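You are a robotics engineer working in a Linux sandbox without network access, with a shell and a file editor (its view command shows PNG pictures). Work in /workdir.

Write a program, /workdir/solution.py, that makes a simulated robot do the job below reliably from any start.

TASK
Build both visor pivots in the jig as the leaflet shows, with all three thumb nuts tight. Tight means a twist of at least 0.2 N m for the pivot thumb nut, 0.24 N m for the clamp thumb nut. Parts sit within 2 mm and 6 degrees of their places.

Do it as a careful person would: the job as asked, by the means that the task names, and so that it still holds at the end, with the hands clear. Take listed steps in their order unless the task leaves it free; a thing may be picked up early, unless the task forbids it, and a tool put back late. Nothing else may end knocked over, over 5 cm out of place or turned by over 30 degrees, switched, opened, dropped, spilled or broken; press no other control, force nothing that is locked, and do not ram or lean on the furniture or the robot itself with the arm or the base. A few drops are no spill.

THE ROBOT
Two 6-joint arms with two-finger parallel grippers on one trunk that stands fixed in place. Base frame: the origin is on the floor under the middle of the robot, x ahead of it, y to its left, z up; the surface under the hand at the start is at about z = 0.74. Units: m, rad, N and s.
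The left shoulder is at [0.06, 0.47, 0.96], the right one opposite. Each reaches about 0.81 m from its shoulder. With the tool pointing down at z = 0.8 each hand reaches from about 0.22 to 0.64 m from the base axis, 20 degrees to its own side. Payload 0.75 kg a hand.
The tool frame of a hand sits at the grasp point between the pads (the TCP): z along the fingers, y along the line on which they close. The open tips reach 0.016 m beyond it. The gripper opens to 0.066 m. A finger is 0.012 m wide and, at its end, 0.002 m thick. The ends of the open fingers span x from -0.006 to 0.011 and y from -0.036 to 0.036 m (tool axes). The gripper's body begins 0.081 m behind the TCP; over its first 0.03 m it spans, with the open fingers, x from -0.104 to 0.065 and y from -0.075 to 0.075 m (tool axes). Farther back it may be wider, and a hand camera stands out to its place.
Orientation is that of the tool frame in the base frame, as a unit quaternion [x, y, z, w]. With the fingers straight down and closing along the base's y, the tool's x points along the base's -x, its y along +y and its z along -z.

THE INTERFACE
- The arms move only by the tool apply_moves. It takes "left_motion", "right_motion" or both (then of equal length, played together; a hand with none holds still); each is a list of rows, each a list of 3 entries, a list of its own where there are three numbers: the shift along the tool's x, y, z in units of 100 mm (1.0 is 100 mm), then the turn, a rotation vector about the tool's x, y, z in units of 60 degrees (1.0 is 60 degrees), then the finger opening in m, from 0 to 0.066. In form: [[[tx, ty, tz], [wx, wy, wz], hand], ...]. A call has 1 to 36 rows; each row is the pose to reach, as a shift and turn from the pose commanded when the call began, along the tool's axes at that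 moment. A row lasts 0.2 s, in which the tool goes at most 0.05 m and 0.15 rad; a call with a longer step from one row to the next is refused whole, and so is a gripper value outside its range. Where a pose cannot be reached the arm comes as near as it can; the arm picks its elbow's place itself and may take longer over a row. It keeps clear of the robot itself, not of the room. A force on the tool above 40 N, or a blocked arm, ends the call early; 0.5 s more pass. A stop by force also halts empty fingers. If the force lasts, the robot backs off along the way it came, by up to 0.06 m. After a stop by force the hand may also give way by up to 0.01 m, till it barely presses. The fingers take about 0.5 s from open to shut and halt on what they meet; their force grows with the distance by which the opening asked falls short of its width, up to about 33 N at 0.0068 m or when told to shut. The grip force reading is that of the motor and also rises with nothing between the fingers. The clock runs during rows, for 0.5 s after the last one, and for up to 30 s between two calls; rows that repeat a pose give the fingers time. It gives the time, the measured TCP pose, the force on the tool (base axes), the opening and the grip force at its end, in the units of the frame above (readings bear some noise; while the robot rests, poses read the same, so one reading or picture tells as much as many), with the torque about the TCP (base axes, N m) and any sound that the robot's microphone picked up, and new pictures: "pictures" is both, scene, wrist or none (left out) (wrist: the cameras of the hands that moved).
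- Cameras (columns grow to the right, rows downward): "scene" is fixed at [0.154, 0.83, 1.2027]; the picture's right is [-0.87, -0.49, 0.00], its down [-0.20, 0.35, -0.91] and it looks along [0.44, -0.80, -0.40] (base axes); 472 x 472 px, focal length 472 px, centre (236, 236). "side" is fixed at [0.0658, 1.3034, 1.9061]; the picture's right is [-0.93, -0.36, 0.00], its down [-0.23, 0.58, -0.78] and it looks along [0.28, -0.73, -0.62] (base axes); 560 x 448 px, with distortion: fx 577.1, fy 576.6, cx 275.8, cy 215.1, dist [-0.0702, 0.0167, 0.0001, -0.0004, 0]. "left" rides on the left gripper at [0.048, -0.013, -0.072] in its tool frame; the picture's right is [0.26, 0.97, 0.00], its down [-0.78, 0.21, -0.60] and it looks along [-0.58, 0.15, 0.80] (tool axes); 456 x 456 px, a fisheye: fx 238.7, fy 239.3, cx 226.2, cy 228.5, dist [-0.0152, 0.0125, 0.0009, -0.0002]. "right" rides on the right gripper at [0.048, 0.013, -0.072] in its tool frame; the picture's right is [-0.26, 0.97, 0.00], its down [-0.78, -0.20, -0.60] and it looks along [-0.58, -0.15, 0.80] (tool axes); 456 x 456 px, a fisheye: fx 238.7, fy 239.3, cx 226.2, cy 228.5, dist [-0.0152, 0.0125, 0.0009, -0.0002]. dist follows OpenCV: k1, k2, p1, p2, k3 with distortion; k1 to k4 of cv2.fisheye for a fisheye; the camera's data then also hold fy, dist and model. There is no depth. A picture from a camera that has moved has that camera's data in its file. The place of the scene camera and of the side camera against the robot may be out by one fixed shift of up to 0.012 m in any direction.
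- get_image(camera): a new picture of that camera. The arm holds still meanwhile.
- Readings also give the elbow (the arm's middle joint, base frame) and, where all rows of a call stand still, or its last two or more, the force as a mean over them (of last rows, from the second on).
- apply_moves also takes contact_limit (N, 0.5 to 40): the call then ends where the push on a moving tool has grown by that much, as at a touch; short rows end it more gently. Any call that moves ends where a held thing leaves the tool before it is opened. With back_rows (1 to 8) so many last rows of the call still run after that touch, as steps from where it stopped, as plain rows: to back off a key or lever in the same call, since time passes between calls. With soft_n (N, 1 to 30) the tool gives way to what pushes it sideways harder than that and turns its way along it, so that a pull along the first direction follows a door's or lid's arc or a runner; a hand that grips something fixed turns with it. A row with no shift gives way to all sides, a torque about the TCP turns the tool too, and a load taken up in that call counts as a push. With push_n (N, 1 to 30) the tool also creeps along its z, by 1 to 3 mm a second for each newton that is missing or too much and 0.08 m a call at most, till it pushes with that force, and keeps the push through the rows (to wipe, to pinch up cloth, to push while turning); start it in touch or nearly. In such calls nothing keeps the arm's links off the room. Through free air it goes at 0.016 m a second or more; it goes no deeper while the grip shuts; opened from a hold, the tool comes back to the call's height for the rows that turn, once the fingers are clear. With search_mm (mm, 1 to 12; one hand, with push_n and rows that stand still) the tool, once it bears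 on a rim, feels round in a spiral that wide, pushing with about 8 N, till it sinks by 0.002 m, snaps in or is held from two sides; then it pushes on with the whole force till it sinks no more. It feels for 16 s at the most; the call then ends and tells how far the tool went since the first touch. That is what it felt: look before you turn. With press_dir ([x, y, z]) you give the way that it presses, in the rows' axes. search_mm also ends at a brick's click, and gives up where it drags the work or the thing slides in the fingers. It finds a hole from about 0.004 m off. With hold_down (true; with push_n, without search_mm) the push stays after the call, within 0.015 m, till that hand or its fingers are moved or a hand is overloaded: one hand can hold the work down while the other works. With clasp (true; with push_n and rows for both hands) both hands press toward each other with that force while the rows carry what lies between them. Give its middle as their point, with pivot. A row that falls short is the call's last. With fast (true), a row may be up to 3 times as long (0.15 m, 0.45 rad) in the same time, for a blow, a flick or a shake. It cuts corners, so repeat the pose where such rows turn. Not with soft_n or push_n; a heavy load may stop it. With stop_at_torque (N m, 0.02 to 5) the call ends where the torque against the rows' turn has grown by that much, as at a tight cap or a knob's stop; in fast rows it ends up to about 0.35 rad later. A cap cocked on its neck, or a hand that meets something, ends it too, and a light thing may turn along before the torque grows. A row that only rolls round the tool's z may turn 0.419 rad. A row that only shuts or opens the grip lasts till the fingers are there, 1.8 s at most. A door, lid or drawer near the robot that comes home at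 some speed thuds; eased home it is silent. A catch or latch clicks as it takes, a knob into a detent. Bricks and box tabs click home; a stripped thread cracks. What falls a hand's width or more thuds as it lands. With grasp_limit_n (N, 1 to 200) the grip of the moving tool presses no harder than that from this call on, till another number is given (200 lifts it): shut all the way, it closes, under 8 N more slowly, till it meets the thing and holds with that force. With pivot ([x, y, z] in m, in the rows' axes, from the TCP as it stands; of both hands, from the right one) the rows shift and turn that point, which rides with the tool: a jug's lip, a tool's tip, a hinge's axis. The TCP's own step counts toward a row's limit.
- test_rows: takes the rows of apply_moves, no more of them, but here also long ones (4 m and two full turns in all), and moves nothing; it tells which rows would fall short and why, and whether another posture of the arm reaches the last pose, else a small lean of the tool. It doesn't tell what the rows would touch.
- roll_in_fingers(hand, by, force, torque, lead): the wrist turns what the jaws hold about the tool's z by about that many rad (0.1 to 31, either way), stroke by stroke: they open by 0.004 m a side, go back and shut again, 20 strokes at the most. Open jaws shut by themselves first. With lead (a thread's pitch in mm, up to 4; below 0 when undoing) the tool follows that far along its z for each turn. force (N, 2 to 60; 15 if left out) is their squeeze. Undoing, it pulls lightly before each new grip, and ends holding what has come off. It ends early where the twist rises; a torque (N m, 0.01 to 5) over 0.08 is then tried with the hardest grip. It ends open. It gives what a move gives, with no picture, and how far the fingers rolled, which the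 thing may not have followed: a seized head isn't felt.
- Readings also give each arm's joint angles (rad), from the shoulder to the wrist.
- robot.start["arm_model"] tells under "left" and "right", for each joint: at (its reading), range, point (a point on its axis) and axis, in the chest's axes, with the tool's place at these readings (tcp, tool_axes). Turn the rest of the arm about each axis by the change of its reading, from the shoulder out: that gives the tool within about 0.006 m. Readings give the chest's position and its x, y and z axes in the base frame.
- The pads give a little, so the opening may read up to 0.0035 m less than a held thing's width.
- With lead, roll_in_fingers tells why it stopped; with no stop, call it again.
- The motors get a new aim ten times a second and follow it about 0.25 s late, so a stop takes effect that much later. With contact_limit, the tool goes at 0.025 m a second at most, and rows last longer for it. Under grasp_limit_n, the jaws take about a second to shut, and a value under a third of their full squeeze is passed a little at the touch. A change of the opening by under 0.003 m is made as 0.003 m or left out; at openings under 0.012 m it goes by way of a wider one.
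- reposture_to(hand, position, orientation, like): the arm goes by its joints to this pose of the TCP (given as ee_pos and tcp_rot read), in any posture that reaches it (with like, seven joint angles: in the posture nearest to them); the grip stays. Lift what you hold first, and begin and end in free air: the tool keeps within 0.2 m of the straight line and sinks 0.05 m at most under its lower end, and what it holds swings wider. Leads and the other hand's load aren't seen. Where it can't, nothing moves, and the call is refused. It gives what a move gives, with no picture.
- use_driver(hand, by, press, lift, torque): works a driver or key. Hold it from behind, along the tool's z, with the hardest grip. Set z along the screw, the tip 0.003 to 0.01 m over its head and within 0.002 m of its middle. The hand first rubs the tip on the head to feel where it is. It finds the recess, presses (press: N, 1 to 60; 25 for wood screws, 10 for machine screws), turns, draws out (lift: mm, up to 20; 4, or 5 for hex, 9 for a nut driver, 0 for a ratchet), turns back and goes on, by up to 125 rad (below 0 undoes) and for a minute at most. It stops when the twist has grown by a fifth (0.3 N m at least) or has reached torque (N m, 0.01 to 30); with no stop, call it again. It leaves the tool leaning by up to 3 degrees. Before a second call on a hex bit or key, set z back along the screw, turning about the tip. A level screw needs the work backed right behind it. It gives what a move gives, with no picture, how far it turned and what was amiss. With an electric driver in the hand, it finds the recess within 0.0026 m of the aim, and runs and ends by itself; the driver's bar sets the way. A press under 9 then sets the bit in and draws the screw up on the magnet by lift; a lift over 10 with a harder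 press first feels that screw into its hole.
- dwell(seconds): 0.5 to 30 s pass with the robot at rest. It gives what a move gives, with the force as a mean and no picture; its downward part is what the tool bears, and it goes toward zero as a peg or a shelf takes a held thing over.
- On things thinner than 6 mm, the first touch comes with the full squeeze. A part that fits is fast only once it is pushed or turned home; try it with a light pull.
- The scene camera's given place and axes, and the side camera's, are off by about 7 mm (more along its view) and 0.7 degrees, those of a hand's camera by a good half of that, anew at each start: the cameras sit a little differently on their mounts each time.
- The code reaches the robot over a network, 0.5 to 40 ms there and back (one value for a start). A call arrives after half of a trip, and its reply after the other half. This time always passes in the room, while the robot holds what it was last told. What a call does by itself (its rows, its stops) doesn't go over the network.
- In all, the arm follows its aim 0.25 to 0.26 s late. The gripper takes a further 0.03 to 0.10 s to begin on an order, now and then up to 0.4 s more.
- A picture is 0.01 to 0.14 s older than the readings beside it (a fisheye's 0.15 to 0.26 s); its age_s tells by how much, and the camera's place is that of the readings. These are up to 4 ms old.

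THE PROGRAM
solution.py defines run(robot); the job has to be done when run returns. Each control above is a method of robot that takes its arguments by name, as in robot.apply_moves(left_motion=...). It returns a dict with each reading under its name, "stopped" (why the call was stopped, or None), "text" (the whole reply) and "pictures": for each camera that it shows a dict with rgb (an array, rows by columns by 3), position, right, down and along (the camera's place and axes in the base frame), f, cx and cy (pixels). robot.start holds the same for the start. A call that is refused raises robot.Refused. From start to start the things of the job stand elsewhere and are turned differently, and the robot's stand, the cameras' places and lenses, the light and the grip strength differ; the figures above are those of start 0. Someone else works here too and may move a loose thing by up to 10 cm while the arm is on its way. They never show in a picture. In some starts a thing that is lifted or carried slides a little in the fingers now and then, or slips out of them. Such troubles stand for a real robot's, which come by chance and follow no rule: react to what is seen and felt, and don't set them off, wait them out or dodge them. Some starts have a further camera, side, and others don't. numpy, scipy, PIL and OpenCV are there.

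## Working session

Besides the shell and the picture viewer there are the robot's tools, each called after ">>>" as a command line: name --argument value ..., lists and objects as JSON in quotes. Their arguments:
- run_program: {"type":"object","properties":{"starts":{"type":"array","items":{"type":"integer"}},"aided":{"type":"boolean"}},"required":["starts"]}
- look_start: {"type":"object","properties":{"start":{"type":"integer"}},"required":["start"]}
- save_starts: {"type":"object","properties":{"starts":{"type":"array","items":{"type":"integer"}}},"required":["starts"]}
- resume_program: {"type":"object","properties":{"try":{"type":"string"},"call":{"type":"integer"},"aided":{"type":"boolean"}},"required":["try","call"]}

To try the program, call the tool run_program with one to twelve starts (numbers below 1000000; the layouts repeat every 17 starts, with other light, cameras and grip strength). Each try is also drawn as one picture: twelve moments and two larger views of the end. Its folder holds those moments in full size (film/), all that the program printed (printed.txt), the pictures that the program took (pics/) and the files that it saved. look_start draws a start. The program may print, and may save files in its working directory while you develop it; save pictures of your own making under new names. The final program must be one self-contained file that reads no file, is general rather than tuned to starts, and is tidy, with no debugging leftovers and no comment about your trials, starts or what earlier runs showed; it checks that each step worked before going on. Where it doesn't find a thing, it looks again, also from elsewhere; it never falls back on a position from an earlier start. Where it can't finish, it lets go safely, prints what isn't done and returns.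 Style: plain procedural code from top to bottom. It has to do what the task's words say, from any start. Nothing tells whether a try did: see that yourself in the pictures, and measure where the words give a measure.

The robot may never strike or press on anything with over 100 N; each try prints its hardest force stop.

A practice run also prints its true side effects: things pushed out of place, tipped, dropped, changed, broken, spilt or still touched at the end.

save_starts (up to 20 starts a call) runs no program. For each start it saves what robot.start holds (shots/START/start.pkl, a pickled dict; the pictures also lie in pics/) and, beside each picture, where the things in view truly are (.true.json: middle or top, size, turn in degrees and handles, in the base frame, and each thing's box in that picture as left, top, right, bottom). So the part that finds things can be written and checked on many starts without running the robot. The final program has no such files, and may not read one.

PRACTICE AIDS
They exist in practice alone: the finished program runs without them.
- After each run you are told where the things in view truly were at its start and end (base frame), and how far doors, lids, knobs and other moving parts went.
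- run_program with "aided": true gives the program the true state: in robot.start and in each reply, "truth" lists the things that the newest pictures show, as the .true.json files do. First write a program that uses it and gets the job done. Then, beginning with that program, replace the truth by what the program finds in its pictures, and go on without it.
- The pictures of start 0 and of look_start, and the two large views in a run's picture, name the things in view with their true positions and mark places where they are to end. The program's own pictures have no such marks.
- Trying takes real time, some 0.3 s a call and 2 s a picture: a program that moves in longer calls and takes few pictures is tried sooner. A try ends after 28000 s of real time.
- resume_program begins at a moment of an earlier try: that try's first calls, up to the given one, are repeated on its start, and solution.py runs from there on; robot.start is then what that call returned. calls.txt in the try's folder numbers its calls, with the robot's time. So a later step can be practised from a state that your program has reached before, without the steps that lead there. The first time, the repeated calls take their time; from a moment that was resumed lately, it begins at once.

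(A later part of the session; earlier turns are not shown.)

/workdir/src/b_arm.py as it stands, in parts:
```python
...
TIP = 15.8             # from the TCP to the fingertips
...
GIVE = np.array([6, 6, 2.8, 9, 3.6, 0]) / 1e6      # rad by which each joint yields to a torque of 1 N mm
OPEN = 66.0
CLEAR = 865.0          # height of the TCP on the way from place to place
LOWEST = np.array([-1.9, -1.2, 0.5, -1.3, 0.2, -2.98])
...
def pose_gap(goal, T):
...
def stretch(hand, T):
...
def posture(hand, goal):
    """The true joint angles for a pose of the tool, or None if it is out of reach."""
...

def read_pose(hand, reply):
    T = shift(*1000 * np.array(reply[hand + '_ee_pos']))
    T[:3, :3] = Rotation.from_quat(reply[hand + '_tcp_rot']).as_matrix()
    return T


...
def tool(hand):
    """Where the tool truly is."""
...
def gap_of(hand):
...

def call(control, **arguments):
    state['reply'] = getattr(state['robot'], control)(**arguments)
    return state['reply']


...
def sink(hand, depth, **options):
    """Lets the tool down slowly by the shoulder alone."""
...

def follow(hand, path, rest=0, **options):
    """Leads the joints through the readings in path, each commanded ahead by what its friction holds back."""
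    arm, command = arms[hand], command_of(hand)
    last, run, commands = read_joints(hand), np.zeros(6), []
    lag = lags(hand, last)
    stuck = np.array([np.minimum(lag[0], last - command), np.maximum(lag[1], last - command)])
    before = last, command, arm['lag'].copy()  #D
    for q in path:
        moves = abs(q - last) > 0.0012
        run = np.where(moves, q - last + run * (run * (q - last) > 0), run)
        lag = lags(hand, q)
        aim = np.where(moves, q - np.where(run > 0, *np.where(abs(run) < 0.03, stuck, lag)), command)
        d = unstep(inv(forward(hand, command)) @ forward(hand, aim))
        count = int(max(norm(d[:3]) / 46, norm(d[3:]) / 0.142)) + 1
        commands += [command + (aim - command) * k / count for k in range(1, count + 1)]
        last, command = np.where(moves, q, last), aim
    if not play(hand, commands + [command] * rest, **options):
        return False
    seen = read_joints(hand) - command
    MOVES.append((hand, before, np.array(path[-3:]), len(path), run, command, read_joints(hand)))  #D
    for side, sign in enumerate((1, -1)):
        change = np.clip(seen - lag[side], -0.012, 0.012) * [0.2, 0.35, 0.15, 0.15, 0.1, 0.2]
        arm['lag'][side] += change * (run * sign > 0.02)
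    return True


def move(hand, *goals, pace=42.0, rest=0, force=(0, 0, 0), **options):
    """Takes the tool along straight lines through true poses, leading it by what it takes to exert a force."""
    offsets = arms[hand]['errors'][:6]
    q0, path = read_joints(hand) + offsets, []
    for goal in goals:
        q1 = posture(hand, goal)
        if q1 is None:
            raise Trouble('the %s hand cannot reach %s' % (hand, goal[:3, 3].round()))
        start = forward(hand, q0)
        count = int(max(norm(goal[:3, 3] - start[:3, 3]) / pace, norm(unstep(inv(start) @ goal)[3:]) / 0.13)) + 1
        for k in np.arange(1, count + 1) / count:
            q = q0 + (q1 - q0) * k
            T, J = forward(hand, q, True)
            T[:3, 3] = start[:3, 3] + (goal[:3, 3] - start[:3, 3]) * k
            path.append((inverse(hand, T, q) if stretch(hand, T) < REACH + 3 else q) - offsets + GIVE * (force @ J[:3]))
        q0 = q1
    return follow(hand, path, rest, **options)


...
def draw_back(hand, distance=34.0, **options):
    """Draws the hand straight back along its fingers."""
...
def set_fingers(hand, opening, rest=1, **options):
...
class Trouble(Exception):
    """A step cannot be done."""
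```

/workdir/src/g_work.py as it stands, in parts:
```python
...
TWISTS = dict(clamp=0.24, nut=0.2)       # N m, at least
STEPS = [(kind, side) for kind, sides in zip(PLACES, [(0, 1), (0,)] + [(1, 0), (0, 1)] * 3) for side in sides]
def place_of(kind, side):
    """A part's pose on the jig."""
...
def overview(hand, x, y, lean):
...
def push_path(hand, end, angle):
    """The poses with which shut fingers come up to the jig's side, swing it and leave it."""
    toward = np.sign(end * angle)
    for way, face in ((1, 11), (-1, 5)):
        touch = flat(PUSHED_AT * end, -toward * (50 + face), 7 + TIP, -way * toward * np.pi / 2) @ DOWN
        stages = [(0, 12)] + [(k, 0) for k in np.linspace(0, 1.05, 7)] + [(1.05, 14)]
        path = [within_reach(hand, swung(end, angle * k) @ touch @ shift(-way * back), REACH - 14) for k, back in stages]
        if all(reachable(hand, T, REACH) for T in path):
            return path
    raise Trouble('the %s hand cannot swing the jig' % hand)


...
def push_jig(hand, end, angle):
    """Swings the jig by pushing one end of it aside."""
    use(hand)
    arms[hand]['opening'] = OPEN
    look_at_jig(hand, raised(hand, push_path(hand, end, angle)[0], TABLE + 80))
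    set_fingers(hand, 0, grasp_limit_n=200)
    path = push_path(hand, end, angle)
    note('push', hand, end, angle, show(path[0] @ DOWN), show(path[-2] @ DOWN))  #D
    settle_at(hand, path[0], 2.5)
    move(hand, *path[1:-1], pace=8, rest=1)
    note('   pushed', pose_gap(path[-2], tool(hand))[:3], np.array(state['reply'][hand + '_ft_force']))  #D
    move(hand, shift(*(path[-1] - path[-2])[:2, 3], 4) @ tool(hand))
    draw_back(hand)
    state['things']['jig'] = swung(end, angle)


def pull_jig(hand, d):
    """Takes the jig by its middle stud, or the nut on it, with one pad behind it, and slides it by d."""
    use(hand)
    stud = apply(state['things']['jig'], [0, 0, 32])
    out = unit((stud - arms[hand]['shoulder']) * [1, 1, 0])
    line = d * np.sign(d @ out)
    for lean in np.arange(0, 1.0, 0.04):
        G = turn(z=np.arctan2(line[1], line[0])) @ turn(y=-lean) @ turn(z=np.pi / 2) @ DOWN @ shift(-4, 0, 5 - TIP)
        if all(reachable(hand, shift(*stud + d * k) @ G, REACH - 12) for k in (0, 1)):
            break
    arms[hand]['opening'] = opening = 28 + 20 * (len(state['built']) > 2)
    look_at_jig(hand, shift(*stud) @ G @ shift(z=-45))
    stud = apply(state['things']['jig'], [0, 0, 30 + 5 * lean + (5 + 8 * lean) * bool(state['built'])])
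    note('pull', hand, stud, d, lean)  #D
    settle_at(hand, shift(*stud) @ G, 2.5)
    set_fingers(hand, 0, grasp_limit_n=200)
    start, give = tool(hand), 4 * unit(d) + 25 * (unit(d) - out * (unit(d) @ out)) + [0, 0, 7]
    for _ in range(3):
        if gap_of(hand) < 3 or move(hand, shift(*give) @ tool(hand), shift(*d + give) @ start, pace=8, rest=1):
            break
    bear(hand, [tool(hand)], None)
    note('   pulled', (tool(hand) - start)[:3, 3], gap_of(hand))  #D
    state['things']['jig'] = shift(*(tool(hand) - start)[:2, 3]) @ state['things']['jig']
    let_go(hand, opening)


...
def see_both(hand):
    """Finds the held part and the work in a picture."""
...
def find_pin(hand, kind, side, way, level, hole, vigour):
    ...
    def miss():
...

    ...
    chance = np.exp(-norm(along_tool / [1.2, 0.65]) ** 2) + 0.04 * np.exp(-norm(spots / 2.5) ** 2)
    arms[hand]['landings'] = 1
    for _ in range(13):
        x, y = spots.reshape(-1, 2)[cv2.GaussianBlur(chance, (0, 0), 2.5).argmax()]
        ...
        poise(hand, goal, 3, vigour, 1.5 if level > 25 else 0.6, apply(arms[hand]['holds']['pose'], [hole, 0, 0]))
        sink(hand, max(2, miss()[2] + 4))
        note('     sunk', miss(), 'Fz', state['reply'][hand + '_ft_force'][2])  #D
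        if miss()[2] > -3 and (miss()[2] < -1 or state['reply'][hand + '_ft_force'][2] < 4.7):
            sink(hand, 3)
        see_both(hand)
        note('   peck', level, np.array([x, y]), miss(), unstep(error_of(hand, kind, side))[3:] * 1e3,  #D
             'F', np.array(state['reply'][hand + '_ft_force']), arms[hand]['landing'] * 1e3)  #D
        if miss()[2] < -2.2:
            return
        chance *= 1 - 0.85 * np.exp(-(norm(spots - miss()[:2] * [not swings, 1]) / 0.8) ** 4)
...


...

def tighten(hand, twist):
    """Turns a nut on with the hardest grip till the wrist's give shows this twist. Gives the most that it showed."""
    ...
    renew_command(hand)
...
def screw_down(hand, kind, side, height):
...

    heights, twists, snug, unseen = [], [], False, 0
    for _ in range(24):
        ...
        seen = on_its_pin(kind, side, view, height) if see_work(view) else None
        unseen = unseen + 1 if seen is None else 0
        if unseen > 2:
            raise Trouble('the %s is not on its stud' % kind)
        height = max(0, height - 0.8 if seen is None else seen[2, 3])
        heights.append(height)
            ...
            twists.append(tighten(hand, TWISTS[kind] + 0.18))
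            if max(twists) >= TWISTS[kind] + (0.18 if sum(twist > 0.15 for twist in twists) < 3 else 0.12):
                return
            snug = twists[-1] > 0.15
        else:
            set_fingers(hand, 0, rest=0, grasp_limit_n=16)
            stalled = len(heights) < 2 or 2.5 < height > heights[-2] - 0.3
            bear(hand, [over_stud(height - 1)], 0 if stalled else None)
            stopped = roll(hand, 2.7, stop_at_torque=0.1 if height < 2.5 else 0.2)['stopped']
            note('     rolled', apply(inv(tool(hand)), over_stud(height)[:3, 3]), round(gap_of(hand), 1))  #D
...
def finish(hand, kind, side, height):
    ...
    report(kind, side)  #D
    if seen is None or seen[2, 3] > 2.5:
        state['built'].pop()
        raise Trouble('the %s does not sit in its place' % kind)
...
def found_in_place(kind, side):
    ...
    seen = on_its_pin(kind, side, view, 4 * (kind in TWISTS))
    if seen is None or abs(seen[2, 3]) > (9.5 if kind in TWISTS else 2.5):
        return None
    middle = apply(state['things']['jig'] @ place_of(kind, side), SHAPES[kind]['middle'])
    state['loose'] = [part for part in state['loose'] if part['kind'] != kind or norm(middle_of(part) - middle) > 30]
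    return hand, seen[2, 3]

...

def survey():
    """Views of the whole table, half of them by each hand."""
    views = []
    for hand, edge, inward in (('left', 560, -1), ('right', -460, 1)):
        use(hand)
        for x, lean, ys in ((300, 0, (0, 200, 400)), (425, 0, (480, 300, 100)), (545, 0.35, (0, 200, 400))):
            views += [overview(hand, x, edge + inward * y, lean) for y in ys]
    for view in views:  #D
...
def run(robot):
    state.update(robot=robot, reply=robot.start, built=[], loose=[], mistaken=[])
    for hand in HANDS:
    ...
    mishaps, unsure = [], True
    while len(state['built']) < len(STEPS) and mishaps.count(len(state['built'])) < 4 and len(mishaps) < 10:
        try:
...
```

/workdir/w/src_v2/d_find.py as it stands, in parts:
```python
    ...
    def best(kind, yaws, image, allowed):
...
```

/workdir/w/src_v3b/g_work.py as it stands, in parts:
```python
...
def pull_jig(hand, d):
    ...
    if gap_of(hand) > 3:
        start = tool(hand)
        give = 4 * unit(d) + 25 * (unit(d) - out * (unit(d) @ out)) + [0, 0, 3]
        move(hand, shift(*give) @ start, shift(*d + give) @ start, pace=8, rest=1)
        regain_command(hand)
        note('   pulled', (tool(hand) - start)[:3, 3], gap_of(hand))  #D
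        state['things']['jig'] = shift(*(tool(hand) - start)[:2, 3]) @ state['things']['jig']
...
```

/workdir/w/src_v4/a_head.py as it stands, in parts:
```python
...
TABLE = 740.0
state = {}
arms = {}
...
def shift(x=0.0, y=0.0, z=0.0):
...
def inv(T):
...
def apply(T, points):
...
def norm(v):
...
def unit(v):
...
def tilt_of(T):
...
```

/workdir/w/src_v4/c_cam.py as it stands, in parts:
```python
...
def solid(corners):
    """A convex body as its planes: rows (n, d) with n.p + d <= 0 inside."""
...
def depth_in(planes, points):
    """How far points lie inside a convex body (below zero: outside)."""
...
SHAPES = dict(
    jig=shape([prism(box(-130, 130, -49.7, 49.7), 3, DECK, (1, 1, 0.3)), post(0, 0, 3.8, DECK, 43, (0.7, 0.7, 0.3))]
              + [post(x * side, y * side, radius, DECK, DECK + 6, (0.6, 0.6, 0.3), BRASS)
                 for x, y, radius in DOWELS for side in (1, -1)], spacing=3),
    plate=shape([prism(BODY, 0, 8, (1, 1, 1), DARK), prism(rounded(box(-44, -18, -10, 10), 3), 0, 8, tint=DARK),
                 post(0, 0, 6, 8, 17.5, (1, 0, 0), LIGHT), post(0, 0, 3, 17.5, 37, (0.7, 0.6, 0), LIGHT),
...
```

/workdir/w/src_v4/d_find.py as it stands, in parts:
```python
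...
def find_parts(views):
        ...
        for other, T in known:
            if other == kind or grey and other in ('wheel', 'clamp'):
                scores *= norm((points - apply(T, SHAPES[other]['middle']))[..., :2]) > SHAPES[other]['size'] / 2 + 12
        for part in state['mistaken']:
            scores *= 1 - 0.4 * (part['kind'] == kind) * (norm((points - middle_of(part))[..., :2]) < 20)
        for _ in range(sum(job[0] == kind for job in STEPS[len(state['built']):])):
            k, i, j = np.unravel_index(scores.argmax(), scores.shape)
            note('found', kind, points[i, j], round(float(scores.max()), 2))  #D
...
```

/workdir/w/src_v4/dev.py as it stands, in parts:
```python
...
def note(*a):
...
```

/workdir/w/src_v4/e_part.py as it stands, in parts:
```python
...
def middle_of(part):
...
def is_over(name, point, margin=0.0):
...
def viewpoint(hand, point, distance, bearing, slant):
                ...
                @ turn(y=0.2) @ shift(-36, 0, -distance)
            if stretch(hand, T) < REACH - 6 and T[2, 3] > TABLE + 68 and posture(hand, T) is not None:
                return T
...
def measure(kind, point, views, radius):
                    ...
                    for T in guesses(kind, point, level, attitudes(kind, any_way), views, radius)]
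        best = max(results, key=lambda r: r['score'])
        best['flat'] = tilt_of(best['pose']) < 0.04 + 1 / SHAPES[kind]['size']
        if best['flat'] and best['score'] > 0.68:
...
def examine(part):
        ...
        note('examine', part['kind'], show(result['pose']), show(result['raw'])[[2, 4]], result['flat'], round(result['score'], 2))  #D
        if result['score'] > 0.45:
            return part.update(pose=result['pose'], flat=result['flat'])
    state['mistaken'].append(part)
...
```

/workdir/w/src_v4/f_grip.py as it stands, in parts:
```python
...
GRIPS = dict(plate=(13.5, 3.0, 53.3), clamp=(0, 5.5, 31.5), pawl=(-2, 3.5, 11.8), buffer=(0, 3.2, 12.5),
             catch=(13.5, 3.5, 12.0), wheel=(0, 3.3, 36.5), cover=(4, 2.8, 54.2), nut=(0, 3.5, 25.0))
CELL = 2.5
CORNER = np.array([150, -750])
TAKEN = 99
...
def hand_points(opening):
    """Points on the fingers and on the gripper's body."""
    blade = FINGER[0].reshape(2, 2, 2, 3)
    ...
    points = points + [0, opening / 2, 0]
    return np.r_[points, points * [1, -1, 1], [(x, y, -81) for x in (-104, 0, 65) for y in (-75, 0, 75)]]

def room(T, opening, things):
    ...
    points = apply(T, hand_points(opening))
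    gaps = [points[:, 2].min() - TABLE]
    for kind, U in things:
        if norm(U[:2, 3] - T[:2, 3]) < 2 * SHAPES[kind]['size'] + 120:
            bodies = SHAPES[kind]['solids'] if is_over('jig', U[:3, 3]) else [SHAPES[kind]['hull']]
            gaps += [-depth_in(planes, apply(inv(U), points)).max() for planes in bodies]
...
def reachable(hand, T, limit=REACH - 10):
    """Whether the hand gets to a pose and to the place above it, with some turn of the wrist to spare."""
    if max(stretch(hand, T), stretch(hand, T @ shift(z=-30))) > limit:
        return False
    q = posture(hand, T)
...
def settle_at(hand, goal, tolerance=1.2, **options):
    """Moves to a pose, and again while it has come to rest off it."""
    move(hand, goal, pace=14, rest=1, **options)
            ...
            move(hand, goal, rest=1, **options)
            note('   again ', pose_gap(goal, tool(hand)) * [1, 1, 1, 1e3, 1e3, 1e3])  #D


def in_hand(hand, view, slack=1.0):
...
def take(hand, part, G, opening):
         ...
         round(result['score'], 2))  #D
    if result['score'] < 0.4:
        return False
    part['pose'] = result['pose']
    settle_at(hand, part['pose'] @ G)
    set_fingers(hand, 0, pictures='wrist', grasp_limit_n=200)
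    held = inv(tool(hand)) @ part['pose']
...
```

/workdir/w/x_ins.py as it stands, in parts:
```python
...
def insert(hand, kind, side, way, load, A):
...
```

View /workdir/w/a.png

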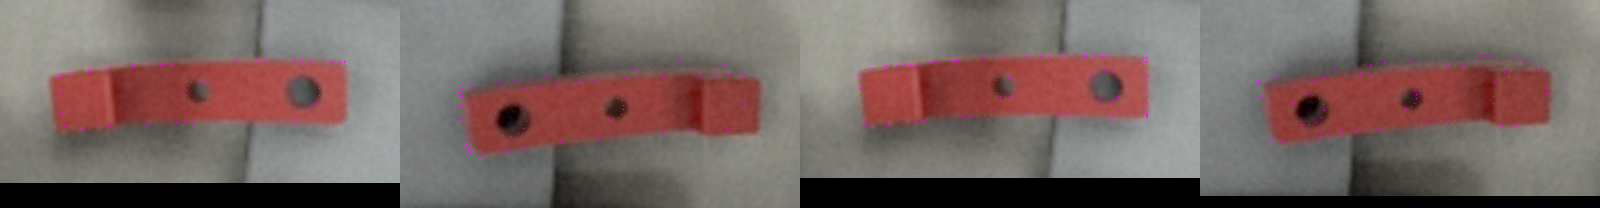

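```bash
cd /workdir; export OMP_NUM_THREADS=1 OPENBLAS_NUM_THREADS=1; cat w/t_tap.py; python w/t_tap.py 018 | cut -c1-900; python w/t_tw.py 018 | cut -c1-200
```

```text
import sys,re,glob,numpy as np
res={};pl={}
for f in sorted(glob.glob('/workdir/runs/%s_*/dbg.txt'%sys.argv[1])):
    L=open(f).read().split('\n');k=None
    for i,l in enumerate(L):
        m=re.search(r"===== \('(\w+)', (\d)\)",l)
        if m:k=m[1]
        if ' peck ' in l:
            p=[np.array(x.split(),float) for x in re.findall(r'\[([^\[\]s]*)\]',l)];lev=float(re.search(r'peck (\S+)',l)[1])
            res.setdefault((k,lev),[]).append((p[1][2],p[3][2],p[1][0],p[1][1]))
        if ' placed '+str(k) in l and i+2<len(L) and ('=====' in L[i+2] or 'MISHAP' in L[i+2] or '=====' in L[i+1] or 'MISHAP' in L[i+1]):
            v=np.array(re.findall(r'\[([^\[\]s]*)\]',l)[0].split(),float);pl.setdefault(k,[]).append('%.1f/%s'%(v[2],l.split()[-1][2:]))
for k,v in res.items():
    v=sorted(v);print(k,len(v),'ok z %.1f..%.1f'%(v[0][0],max([a[0] for a in v if a[0]<-3.3]or[0])),'F %.1f..%.1f'%tuple(np.percentile([a[1] for a in v if a[0]<-3.3]or[0],[0,100])),'| rest',' '.join('%.1f/%.0f'%a[:2] for a in v if a[0]>=-3.3))
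for k,v in pl.items():print(k,*sorted(v,key=lambda s:float(s.split('/')[0])))
('plate', 6.0) 41 ok z -5.7..-3.5 F 1.2..6.7 | rest -1.2/2 -0.6/1 -0.1/8 0.2/12 0.3/9 0.9/6 0.9/7 0.9/8 0.9/10 0.9/10 0.9/10 1.0/6 1.0/10 1.0/11 1.1/7 1.1/10 2.5/5
('clamp', 15.5) 13 ok z -6.3..-3.4 F 1.7..4.4 | rest -3.3/2 -2.6/6 -0.8/6
('pawl', 8.0) 32 ok z -5.2..-3.4 F 1.7..4.0 | rest -3.3/3 -3.3/4 -3.2/1 -3.0/2 -2.9/4 -1.6/6 -1.5/8 -1.4/6 -1.3/10 -0.7/7 -0.6/6 -0.6/7 -0.5/7
('buffer', 8.0) 30 ok z -6.0..-3.5 F 1.4..4.1 | rest -2.8/4 -2.7/10 -2.6/4 -2.3/7 -2.2/6 -1.9/5 -1.9/8 -1.7/4 -1.4/6 -1.3/9
('catch', 8.0) 35 ok z -5.6..-3.5 F 1.7..4.1 | rest -3.3/1 -3.3/4 -3.2/3 -3.0/2 -2.7/4 -2.0/4 -1.3/5 -1.1/5 -1.0/6 -1.0/7 -1.0/10 -0.8/2 -0.2/6 -0.1/5 -0.1/6 0.7/9
('wheel', 29.0) 24 ok z -7.6..-3.5 F 0.3..3.8 | rest 
('wheel', 9.5) 32 ok z -6.2..-3.4 F 1.4..3.6 | rest -3.3/3 -3.2/2 -3.0/3 -2.7/3 -2.2/6 -2.1/3 -2.1/3 -1.7/3 -1.2/4 -0.8/5 0.0/5 0.4/7 2.1/7
('cover', 19.0) 37 ok z -7.2..-3.6 F -0.1..4.6 | rest -3.3/2 -3.3/2 -3.2/1 -0.2/7 0.2/10 0.3/8 0.5/7 0.7/6 0.8/8 0.9/6 0.9/11 1.1/8 1.2/8
('cover', 6.0) 63 ok z -5.1..-3.4 F 1.1..5.2 | rest -3.3/3 -3.2/2 -2.9/3 -2.2/2 -1.8/7 -1.1/3 -0.9/3 -0.9/6 -0.3/5 -0.2/6 -0.2/6 -0.1/4 -0.1/4 0.0/5 0.0/6 0.2/5 0.2/5 0.2/5 0.5/5 0.5/6 0.6/6 0.7/4 0.7/6 0.7/7 0.8/6 0.9/7 1.0/4 1.0/6 1.2/5 1.2/6 1.2/7 1.3/4 1.3/4 1.3/7 1.4/7 1.5/5 1.7/4 1.7/8 1.8/5 1.8/7 1.9/6 2.7/7 2.9/4
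('nut', 11.0) 31 ok z -6.2..-3.4 F 1.0..8.0 | rest -3.2/2 -3.2/3 -3.1/1 -2.7/2 -2.7/3 -1.7/8 -1.6/5 -1.2/6 -1.0/7 -0.9/5 -0.9/10 -0.5/6 0.7/9
plate -0.2/79 -0.1/74 -0.1/88 -0.1/85 -0.0/81 -0.0/83 0.0/85 0.0/87 0.0/85 -0.0/86 -0.0/79 0.0/84 -0.0/81 0.0/84 0.1/83 0.1/86 0.1/78 0.2/83 0.2/85 0.2/81 0.2/86 0.8/77 1.3/8 1.4/79
clamp -0.7/82 -0.1/72 -0.1/75 -0.0/74 0.5/74 0.5/73 0.5/8 0.6/83 0.6/72 0.8/81 1.0/75 1.4/79 6.1/37
pawl -0.2/86 0.1/86 0.1/83 0.2/8 0.2/87 0.4/77 0.6/83 0.6/83 0.7/87 0.8/85 0.8/79 0.8/74 0.9/73 1.0/77 1.1/85 1.2/75 1.2/78 1.3/73 1.4/78 1.4/72 1.4/81 1.6/82 1.8/82 2.0/79
buffer -0.8/46 0.4/71 0.5/79 0.5/76 0.6/78 0.7/73 0.7/77 0.7/57 0.8/71 0.8/72 0.9/79 0.9/83 1.0/77 1.1/76 1.2/79 1.3/8 1.4/83 1.4/78 1.4/74 1.4/75 1.7/7 2.1/69 2.3/72 2.4/79 2.5/82 2.6/79 2.8/74 3.4/67 4.0/63
catch -0.9/67 -0.0/66 0.2/69 0.2/69 0.2/77 0.3/72 0.3/78 0.3/69 0.4/79 0.4/8 0.5/79 0.6/72 0.6/71 0.6/79 0.6/8 0.6/71 0.7/77 0.7/7 0.7/77 0.8/77 0.9/83 1.1/8 1.2/8 1.7/76
wheel -0.7/58 -0.4/57 -0.3/63 -0.3/57 -0.2/55 -0.2/56 -0.2/57 -0.1/56 -0.0/56 -0.0/55 -0.0/55 0.3/63 0.5/54 0.7/55 0.7/54 0.7/67 0.8/53 0.9/56 0.9/61 1.0/5 1.2/55 1.7/58 1.8/64 2.3/62
cover -0.3/85 -0.1/74 -0.0/86 -0.0/9 -0.0/88 0.1/82 0.1/88 0.1/85 0.2/84 0.2/82 0.2/86 0.3/87 0.3/88 0.3/81 0.4/83 0.4/88 0.5/86 0.6/84 0.8/87 1.0/9 1.1/82 1.1/76 1.2/84 1.4/88
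nut -0.9/71 0.0/69 0.1/68 0.9/68 1.1/6 1.2/58 1.2/66 1.6/57 1.7/74 1.9/64 2.0/71 2.0/6 2.6/71 2.7/78 2.7/72 2.9/74 3.0/78 3.0/77 3.3/72 3.3/75 3.7/76 3.7/73
start41 c0 n9 0.44/0.47 | n0 n11 0.35/0.33 0.35/0.28 0.35/0.31 | n1 n11 0.34/0.30 0.36/0.33 0.41/0.35
start42 c0 n4  | c0 n5 0.47/0.51 | n0 n0  | n0 n9 0.39/0.40 | n1 n9 0.39/0.40
start43 c0 n9 0.48/0.50 | n0 n9 0.38/0.34 | n0 n2 0.41/0.49 | n0 n2 0.43/0.44 | n0 n2 0.46/0.39 | n1 n9 0.40/0.33
start44 c0 n9 0.46/0.40 | n0 n9 0.38/0.42 | n1 n0  | n1 n0  | n1 n0  | n1 n0 
start45 c0 n9 0.52/0.53 | n0 n11 0.33/0.34 0.33/0.36 0.34/0.34 | n0 n3 0.35/0.37 0.40/0.33 | n1 n17 0.29/0.27 0.28/0.25 0.13/0.11 0.29/0.30 0.24/0.24 0.25/0.20 0.24/0.25 0.35/0.33 | n1 n4 0.26/0.25 0.
start48 c0 n9 0.49/0.45 | n0 n9 0.45/0.50 | n1 n9 0.40/0.44
start50 c0 n9 0.45/0.47 | n0 n9 0.39/0.35 | n1 n9 0.42/0.41
start51 c0 n9 0.47/0.55 | n0 n9 0.38/0.27 | n1 n9 0.45/0.45
start52 c0 n9 0.42/0.33 | n0 n9 0.46/0.46 | n1 n9 0.41/0.48
start54 c0 n9 0.44/0.41 | n0 n9 0.39/0.37 | n1 n10 0.35/0.28 0.45/0.45 | n1 n2 0.42/0.46
start55 c0 n9 0.51/0.47 | n0 n9 0.40/0.41 | n1 n9 0.41/0.38
start57 c0 n9 0.43/0.50 | n0 n9 0.43/0.45 | n0 n2 0.42/0.43 | n1 n0  | n1 n9 0.40/0.38
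```

```bash
cd /workdir; export OMP_NUM_THREADS=1 OPENBLAS_NUM_THREADS=1
cat > w/ed.py <<'E'
def edit(p,*pairs):
    s=open('/workdir/src/'+p).read()
    for a,b in zip(pairs[::2],pairs[1::2]):
        assert s.count(a)==1,(p,s.count(a),a)
        s=s.replace(a,b)
    open('/workdir/src/'+p,'w').write(s)
E
python - <<'E'
import sys;sys.path.insert(0,'w')
from ed import edit
edit('b_arm.py',
'''def follow(hand, path, rest=0, **options):
    """Leads the joints through the readings in path, each commanded ahead by what its friction holds back."""''',
'''def follow(hand, path, rest=0, free=True, **options):
    """Leads the joints through the readings in path, each commanded ahead by what its friction holds back.
    A move through free air also shows how much that is."""''',
"(run * sign > 0.02)\n","(run * sign > 0.02) * free\n",
"return follow(hand, path, rest, **options)","return follow(hand, path, rest, not any(force), **options)",
'''def read_pose(hand, reply):''','''def clear_of_trunk(T):
    return apply(T, [(-60, 0, -125), (0, 43, -70), (0, -43, -70)])[:, 0].min() > TRUNK


def read_pose(hand, reply):''',
'''OPEN = 66.0
''','''TRUNK = 214.0          # the middle of the gripper's body has to stay ahead of this
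OPEN = 66.0
''')
edit('d_find.py',
'''            if other == kind or grey and other in ('wheel', 'clamp'):
                scores *= norm((points - apply(T, SHAPES[other]['middle']))[..., :2]) > SHAPES[other]['size'] / 2 + 12
''','''            if other == kind or grey and other in ('wheel', 'clamp'):
                radius = SHAPES[other]['size'] + (10 if other == kind else 3)
                scores *= norm((points - apply(T, SHAPES[other]['middle']))[..., :2]) > radius
        if state['built'] and kind != STEPS[len(state['built'])][0]:
            scores *= ~on_jig
''')
edit('e_part.py',
"T[2, 3] > TABLE + 68 and posture(hand, T) is not None:","T[2, 3] > TABLE + 68 and clear_of_trunk(T) \\\n                    and posture(hand, T) is not None:",
'''        best = max(results, key=lambda r: r['score'])
        best['flat'] = tilt_of(best['pose']) < 0.04 + 1 / SHAPES[kind]['size']''',
'''        best = max(results, key=lambda r: r['score'] - 0.12 * (tilt_of(r['pose']) > 2))
        best['flat'] = tilt_of(best['pose']) < 0.02 + 2.2 / SHAPES[kind]['size']''',
'''        if result['score'] > 0.45:
            return part.update''','''        built = [state['things']['jig'] @ T for kind, T in state['built'] if kind == part['kind']]
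        if result['score'] > 0.52 and all(norm((result['pose'] - T)[:3, 3]) > 9 for T in built):
            return part.update''')
edit('f_grip.py',
'''CELL = 2.5
''','''HOUSING = np.array(list(product((-109, 70), (-80, 80), (-76, -146))))    # the gripper's body and its way in
HOUSING_PLANES = solid(HOUSING)
CELL = 2.5
''',
'''    """Points on the fingers and on the gripper's body."""''','''    """Points on the fingers and the corners of the gripper's body."""''',
"[(x, y, -81) for x in (-104, 0, 65) for y in (-75, 0, 75)]]","HOUSING]",
'''    gaps = [points[:, 2].min() - TABLE]
''','''    gaps, low = [points[:, 2].min() - TABLE], apply(T, HOUSING)[:, 2].min() < TABLE + 66
''',
'''        if norm(U[:2, 3] - T[:2, 3]) < 2 * SHAPES[kind]['size'] + 120:
''','''        if low:
            gaps.append(-depth_in(HOUSING_PLANES, apply(inv(T) @ U, SHAPES[kind]['edges'][::3, :3])).max())
        if norm(U[:2, 3] - T[:2, 3]) < 2 * SHAPES[kind]['size'] + 120:
''',
'''    if max(stretch(hand, T), stretch(hand, T @ shift(z=-30))) > limit:
''','''    if any(stretch(hand, U) > limit or not clear_of_trunk(U) for U in (T, T @ shift(z=-30))):
''',
'''    """Moves to a pose, and again while it has come to rest off it."""''','''    """Moves to a pose, and again while it has come to rest off it. Tells whether it has got there."""''',
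'''            note('   again ', pose_gap(goal, tool(hand)) * [1, 1, 1, 1e3, 1e3, 1e3])  #D
''','''            note('   again ', pose_gap(goal, tool(hand)) * [1, 1, 1, 1e3, 1e3, 1e3])  #D
    return norm(pose_gap(goal, tool(hand))[:3]) < tolerance + 3
''',
'''    if result['score'] < 0.4:
        return False
    part['pose'] = result['pose']
    settle_at(hand, part['pose'] @ G)
''','''    if result['score'] < 0.42 or norm((result['pose'] - part['pose'])[:3, 3]) > 7:
        return False
    part['pose'] = result['pose']
    if not settle_at(hand, part['pose'] @ G):
        draw_back(hand)
        return False
''')
edit('g_work.py',
"-toward * (50 + face), 7 + TIP,","-toward * (50 + face), 6 + TIP,",
'''    move(hand, *path[1:-1], pace=8, rest=1)
    note('   pushed',''','''    move(hand, path[1], pace=8)
    move(hand, *path[2:-1], pace=6, force=13 * unit((path[1] - path[0])[:3, 3]) + [0, 0, 3])
    note('   pushed',''',
'''    start, give = tool(hand), 4 * unit(d) + 25 * (unit(d) - out * (unit(d) @ out)) + [0, 0, 7]
    for _ in range(3):
        if gap_of(hand) < 3 or move(hand, shift(*give) @ tool(hand), shift(*d + give) @ start, pace=8, rest=1):
            break
''','''    start = tool(hand)
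    for _ in range(5):
        if gap_of(hand) < 3 or move(hand, shift(*d) @ start, pace=4, rest=1, force=15 * unit(d) + [0, 0, 9]):
            break
''',
'''    arms[hand]['landings'] = 1
    for _ in range(13):''','''    arms[hand]['landings'], sunk = 1, -2.6 if kind == 'nut' else -3.3
    for _ in range(4 if swings else 13):''',
'''        sink(hand, max(2, miss()[2] + 4))
        note('     sunk', miss(), 'Fz', state['reply'][hand + '_ft_force'][2])  #D
        if miss()[2] > -3 and (miss()[2] < -1 or state['reply'][hand + '_ft_force'][2] < 4.7):
            sink(hand, 3)
        see_both(hand)
''','''        sink(hand, max(2, miss()[2] + 4.3))
        note('     sunk', miss(), 'Fz', state['reply'][hand + '_ft_force'][2])  #D
        if miss()[2] > -3.3 and (miss()[2] < -1 or push_of(hand) < 4.7):
            sink(hand, 3)
        see_both(hand)
        if sunk <= miss()[2] < -1.5 and push_of(hand) < 5.5:
            sink(hand, 3)
            see_both(hand)
''',
"        if miss()[2] < -2.2:\n","        if miss()[2] < sunk:\n",
"heights, twists, snug, unseen = [], [], False, 0","heights, twists, snug = [], [], False",
'''        unseen = unseen + 1 if seen is None else 0
        if unseen > 2:
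            raise Trouble('the %s is not on its stud' % kind)
''','',
'''            if max(twists) >= TWISTS[kind] + (0.18 if sum(twist > 0.15 for twist in twists) < 3 else 0.12):
''','''            if max(twists) >= TWISTS[kind] + max(0.08, 0.21 - 0.03 * sum(twist > 0.15 for twist in twists)):
''',
'''            set_fingers(hand, 0, rest=0, grasp_limit_n=16)
''','''            set_fingers(hand, 0, rest=0, grasp_limit_n=16)
            if gap_of(hand) < GRIPS[kind][2] - 8:
                raise Trouble('the %s is not on its stud' % kind)
''',
"    if seen is None or seen[2, 3] > 2.5:\n","    if not sits(kind, seen):\n",
'''def tighten(hand, twist):''','''def sits(kind, seen):
    """Whether a part, as seen on its pin, is all the way down. A picture tells the height of a small one less well."""
    return seen is not None and seen[2, 3] < (2.5 if SHAPES[kind]['size'] > 25 else 5)


def tighten(hand, twist):''',
'''    if seen is None or abs(seen[2, 3]) > (9.5 if kind in TWISTS else 2.5):
        return None
    middle = apply(state['things']['jig'] @ place_of(kind, side), SHAPES[kind]['middle'])
    state['loose'] = [part for part in state['loose'] if part['kind'] != kind or norm(middle_of(part) - middle) > 30]
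''','''    if seen is None or not (seen[2, 3] < 9.5 if kind in TWISTS else sits(kind, seen)):
        return None
    state['loose'] = [part for part in state['loose'] if part['kind'] != kind or not is_over('jig', middle_of(part))]
''',
'''def survey():
    """Views of the whole table, half of them by each hand."""
    views = []
''','''def survey():
    """Views of the whole table, half of them by each hand; each time from other places."""
    views, aside = [], (0, 50, -40, 25)[state['surveys'] % 4]
    state['surveys'] += 1
''',
"overview(hand, x, edge + inward * y, lean)","overview(hand, x + abs(aside) / 3, edge + inward * (y + aside), lean)",
"loose=[], mistaken=[])","loose=[], mistaken=[], surveys=0)",
"len(mishaps) < 10","len(mishaps) < 14",
)
edit('b_arm.py','''def call(control, **arguments):''','''def push_of(hand):
    """The upward force on the tool."""
    return state['reply'][hand + '_ft_force'][2]


def call(control, **arguments):''')
E
python build.py final && python w/lint.py; python build.py dev; cat w/t_plan.py | head -40
```

```text
1931 lines
unused: ['BRASS', 'run']
long lines []
2035 lines
import sys,time;sys.path.insert(0,'w')
from data import *
import os;os.chdir('/tmp')
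g=lib(*sorted(glob.glob('/workdir/src/[a-z]_*.py')),'/workdir/src/dev.py');G=type('G',(),g);g['note']=lambda *a:None
for r in sys.argv[1:] or RUNS:
    D,th=calibrated(g,r);G.state.update(things=th,built=[]);G.TRUTH.clear()
    for t in truths(D):G.TRUTH[t['name'],round(t['centre'][1],2)]=t
    G.state['loose']=G.true_parts();t0=time.time()
    P=[];j0=G.show(th['jig'])
    try:
        for k in range(8):
            p=G.next_move()
            if not p: break
            if p[0] is G.pull_jig:
                P.append(p[1][0]+'%d,%d'%tuple(p[2][:2]));th['jig']=G.shift(*p[2])@th['jig']
            else:
                P.append(p[1][0]+' PUSH end%d %.2f lean%.2f'%(p[2],p[3],max(G.tilt_of(T@G.DOWN) for T in G.push_path(*p[1:]))));th['jig']=G.swung(p[2],p[3])
    except Exception as e: print(r,e,P);continue
    print('%2d'%(int(r.split('start')[1])%17),'front',G.state['front'],j0[[0,1,3]].round(),P,G.show(th['jig'])[[0,1,3]].round(),'in',round(G.apply(th['jig'],G.SHAPES['jig']['corners'])[:,0].min()-G.state['front']),'%.1fs'%(time.time()-t0))
    if os.environ.get('Q'): continue
    lev=lambda x:740+8*any(G.is_over(h,x) for h in G.HANDS)
    for p in G.state['loose']:
        c=G.apply(p['pose'],G.SHAPES[p['kind']]['corners'])
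        if max(lev(x) for x in c)>741: p['pose'][2,3]=748
    o=[]
    for kind,side in G.STEPS:
        place=G.apply(th['jig'],G.fitting_point(kind,side));other=G.apply(th['jig'],G.fitting_point(kind,1-side))
        part=min((p for p in G.state['loose'] if p['kind']==kind),key=lambda p:(other-place)[1]*G.middle_of(p)[1]);s=kind[:3]+':'
        for k in range(3):
            pl=G.plan_fitting(part,side)
            if pl: s+=pl[0][0].upper();break
            t0=time.time();pl=G.plan_move(part,G.fitters(kind,side))
            if not pl: s+='NONE';break
            s+=pl[0][0]+'%d'%np.degrees(G.tilt_of(pl[1]@G.DOWN))+('(%ds)'%(time.time()-t0) if time.time()-t0>3 else '');T=pl[3]@G.inv(pl[1]);part['pose']=G.flat(*T[:2,3],lev(T[:3,3]),G.yaw_of(T))
        o.append(s);G.state['loose']=[p for p in G.state['loose'] if p is not part]
    print('    ',*o,flush=True)
```

```bash
cd /workdir; ls; wc -l src/*.py
```

```text
build.py
pics
runs
shots
solution.py
src
start0
w
    73 src/a_head.py
   348 src/b_arm.py
   339 src/c_cam.py
   224 src/d_find.py
    48 src/dev.py
   113 src/e_part.py
   308 src/f_grip.py
   582 src/g_work.py
  2035 total
```

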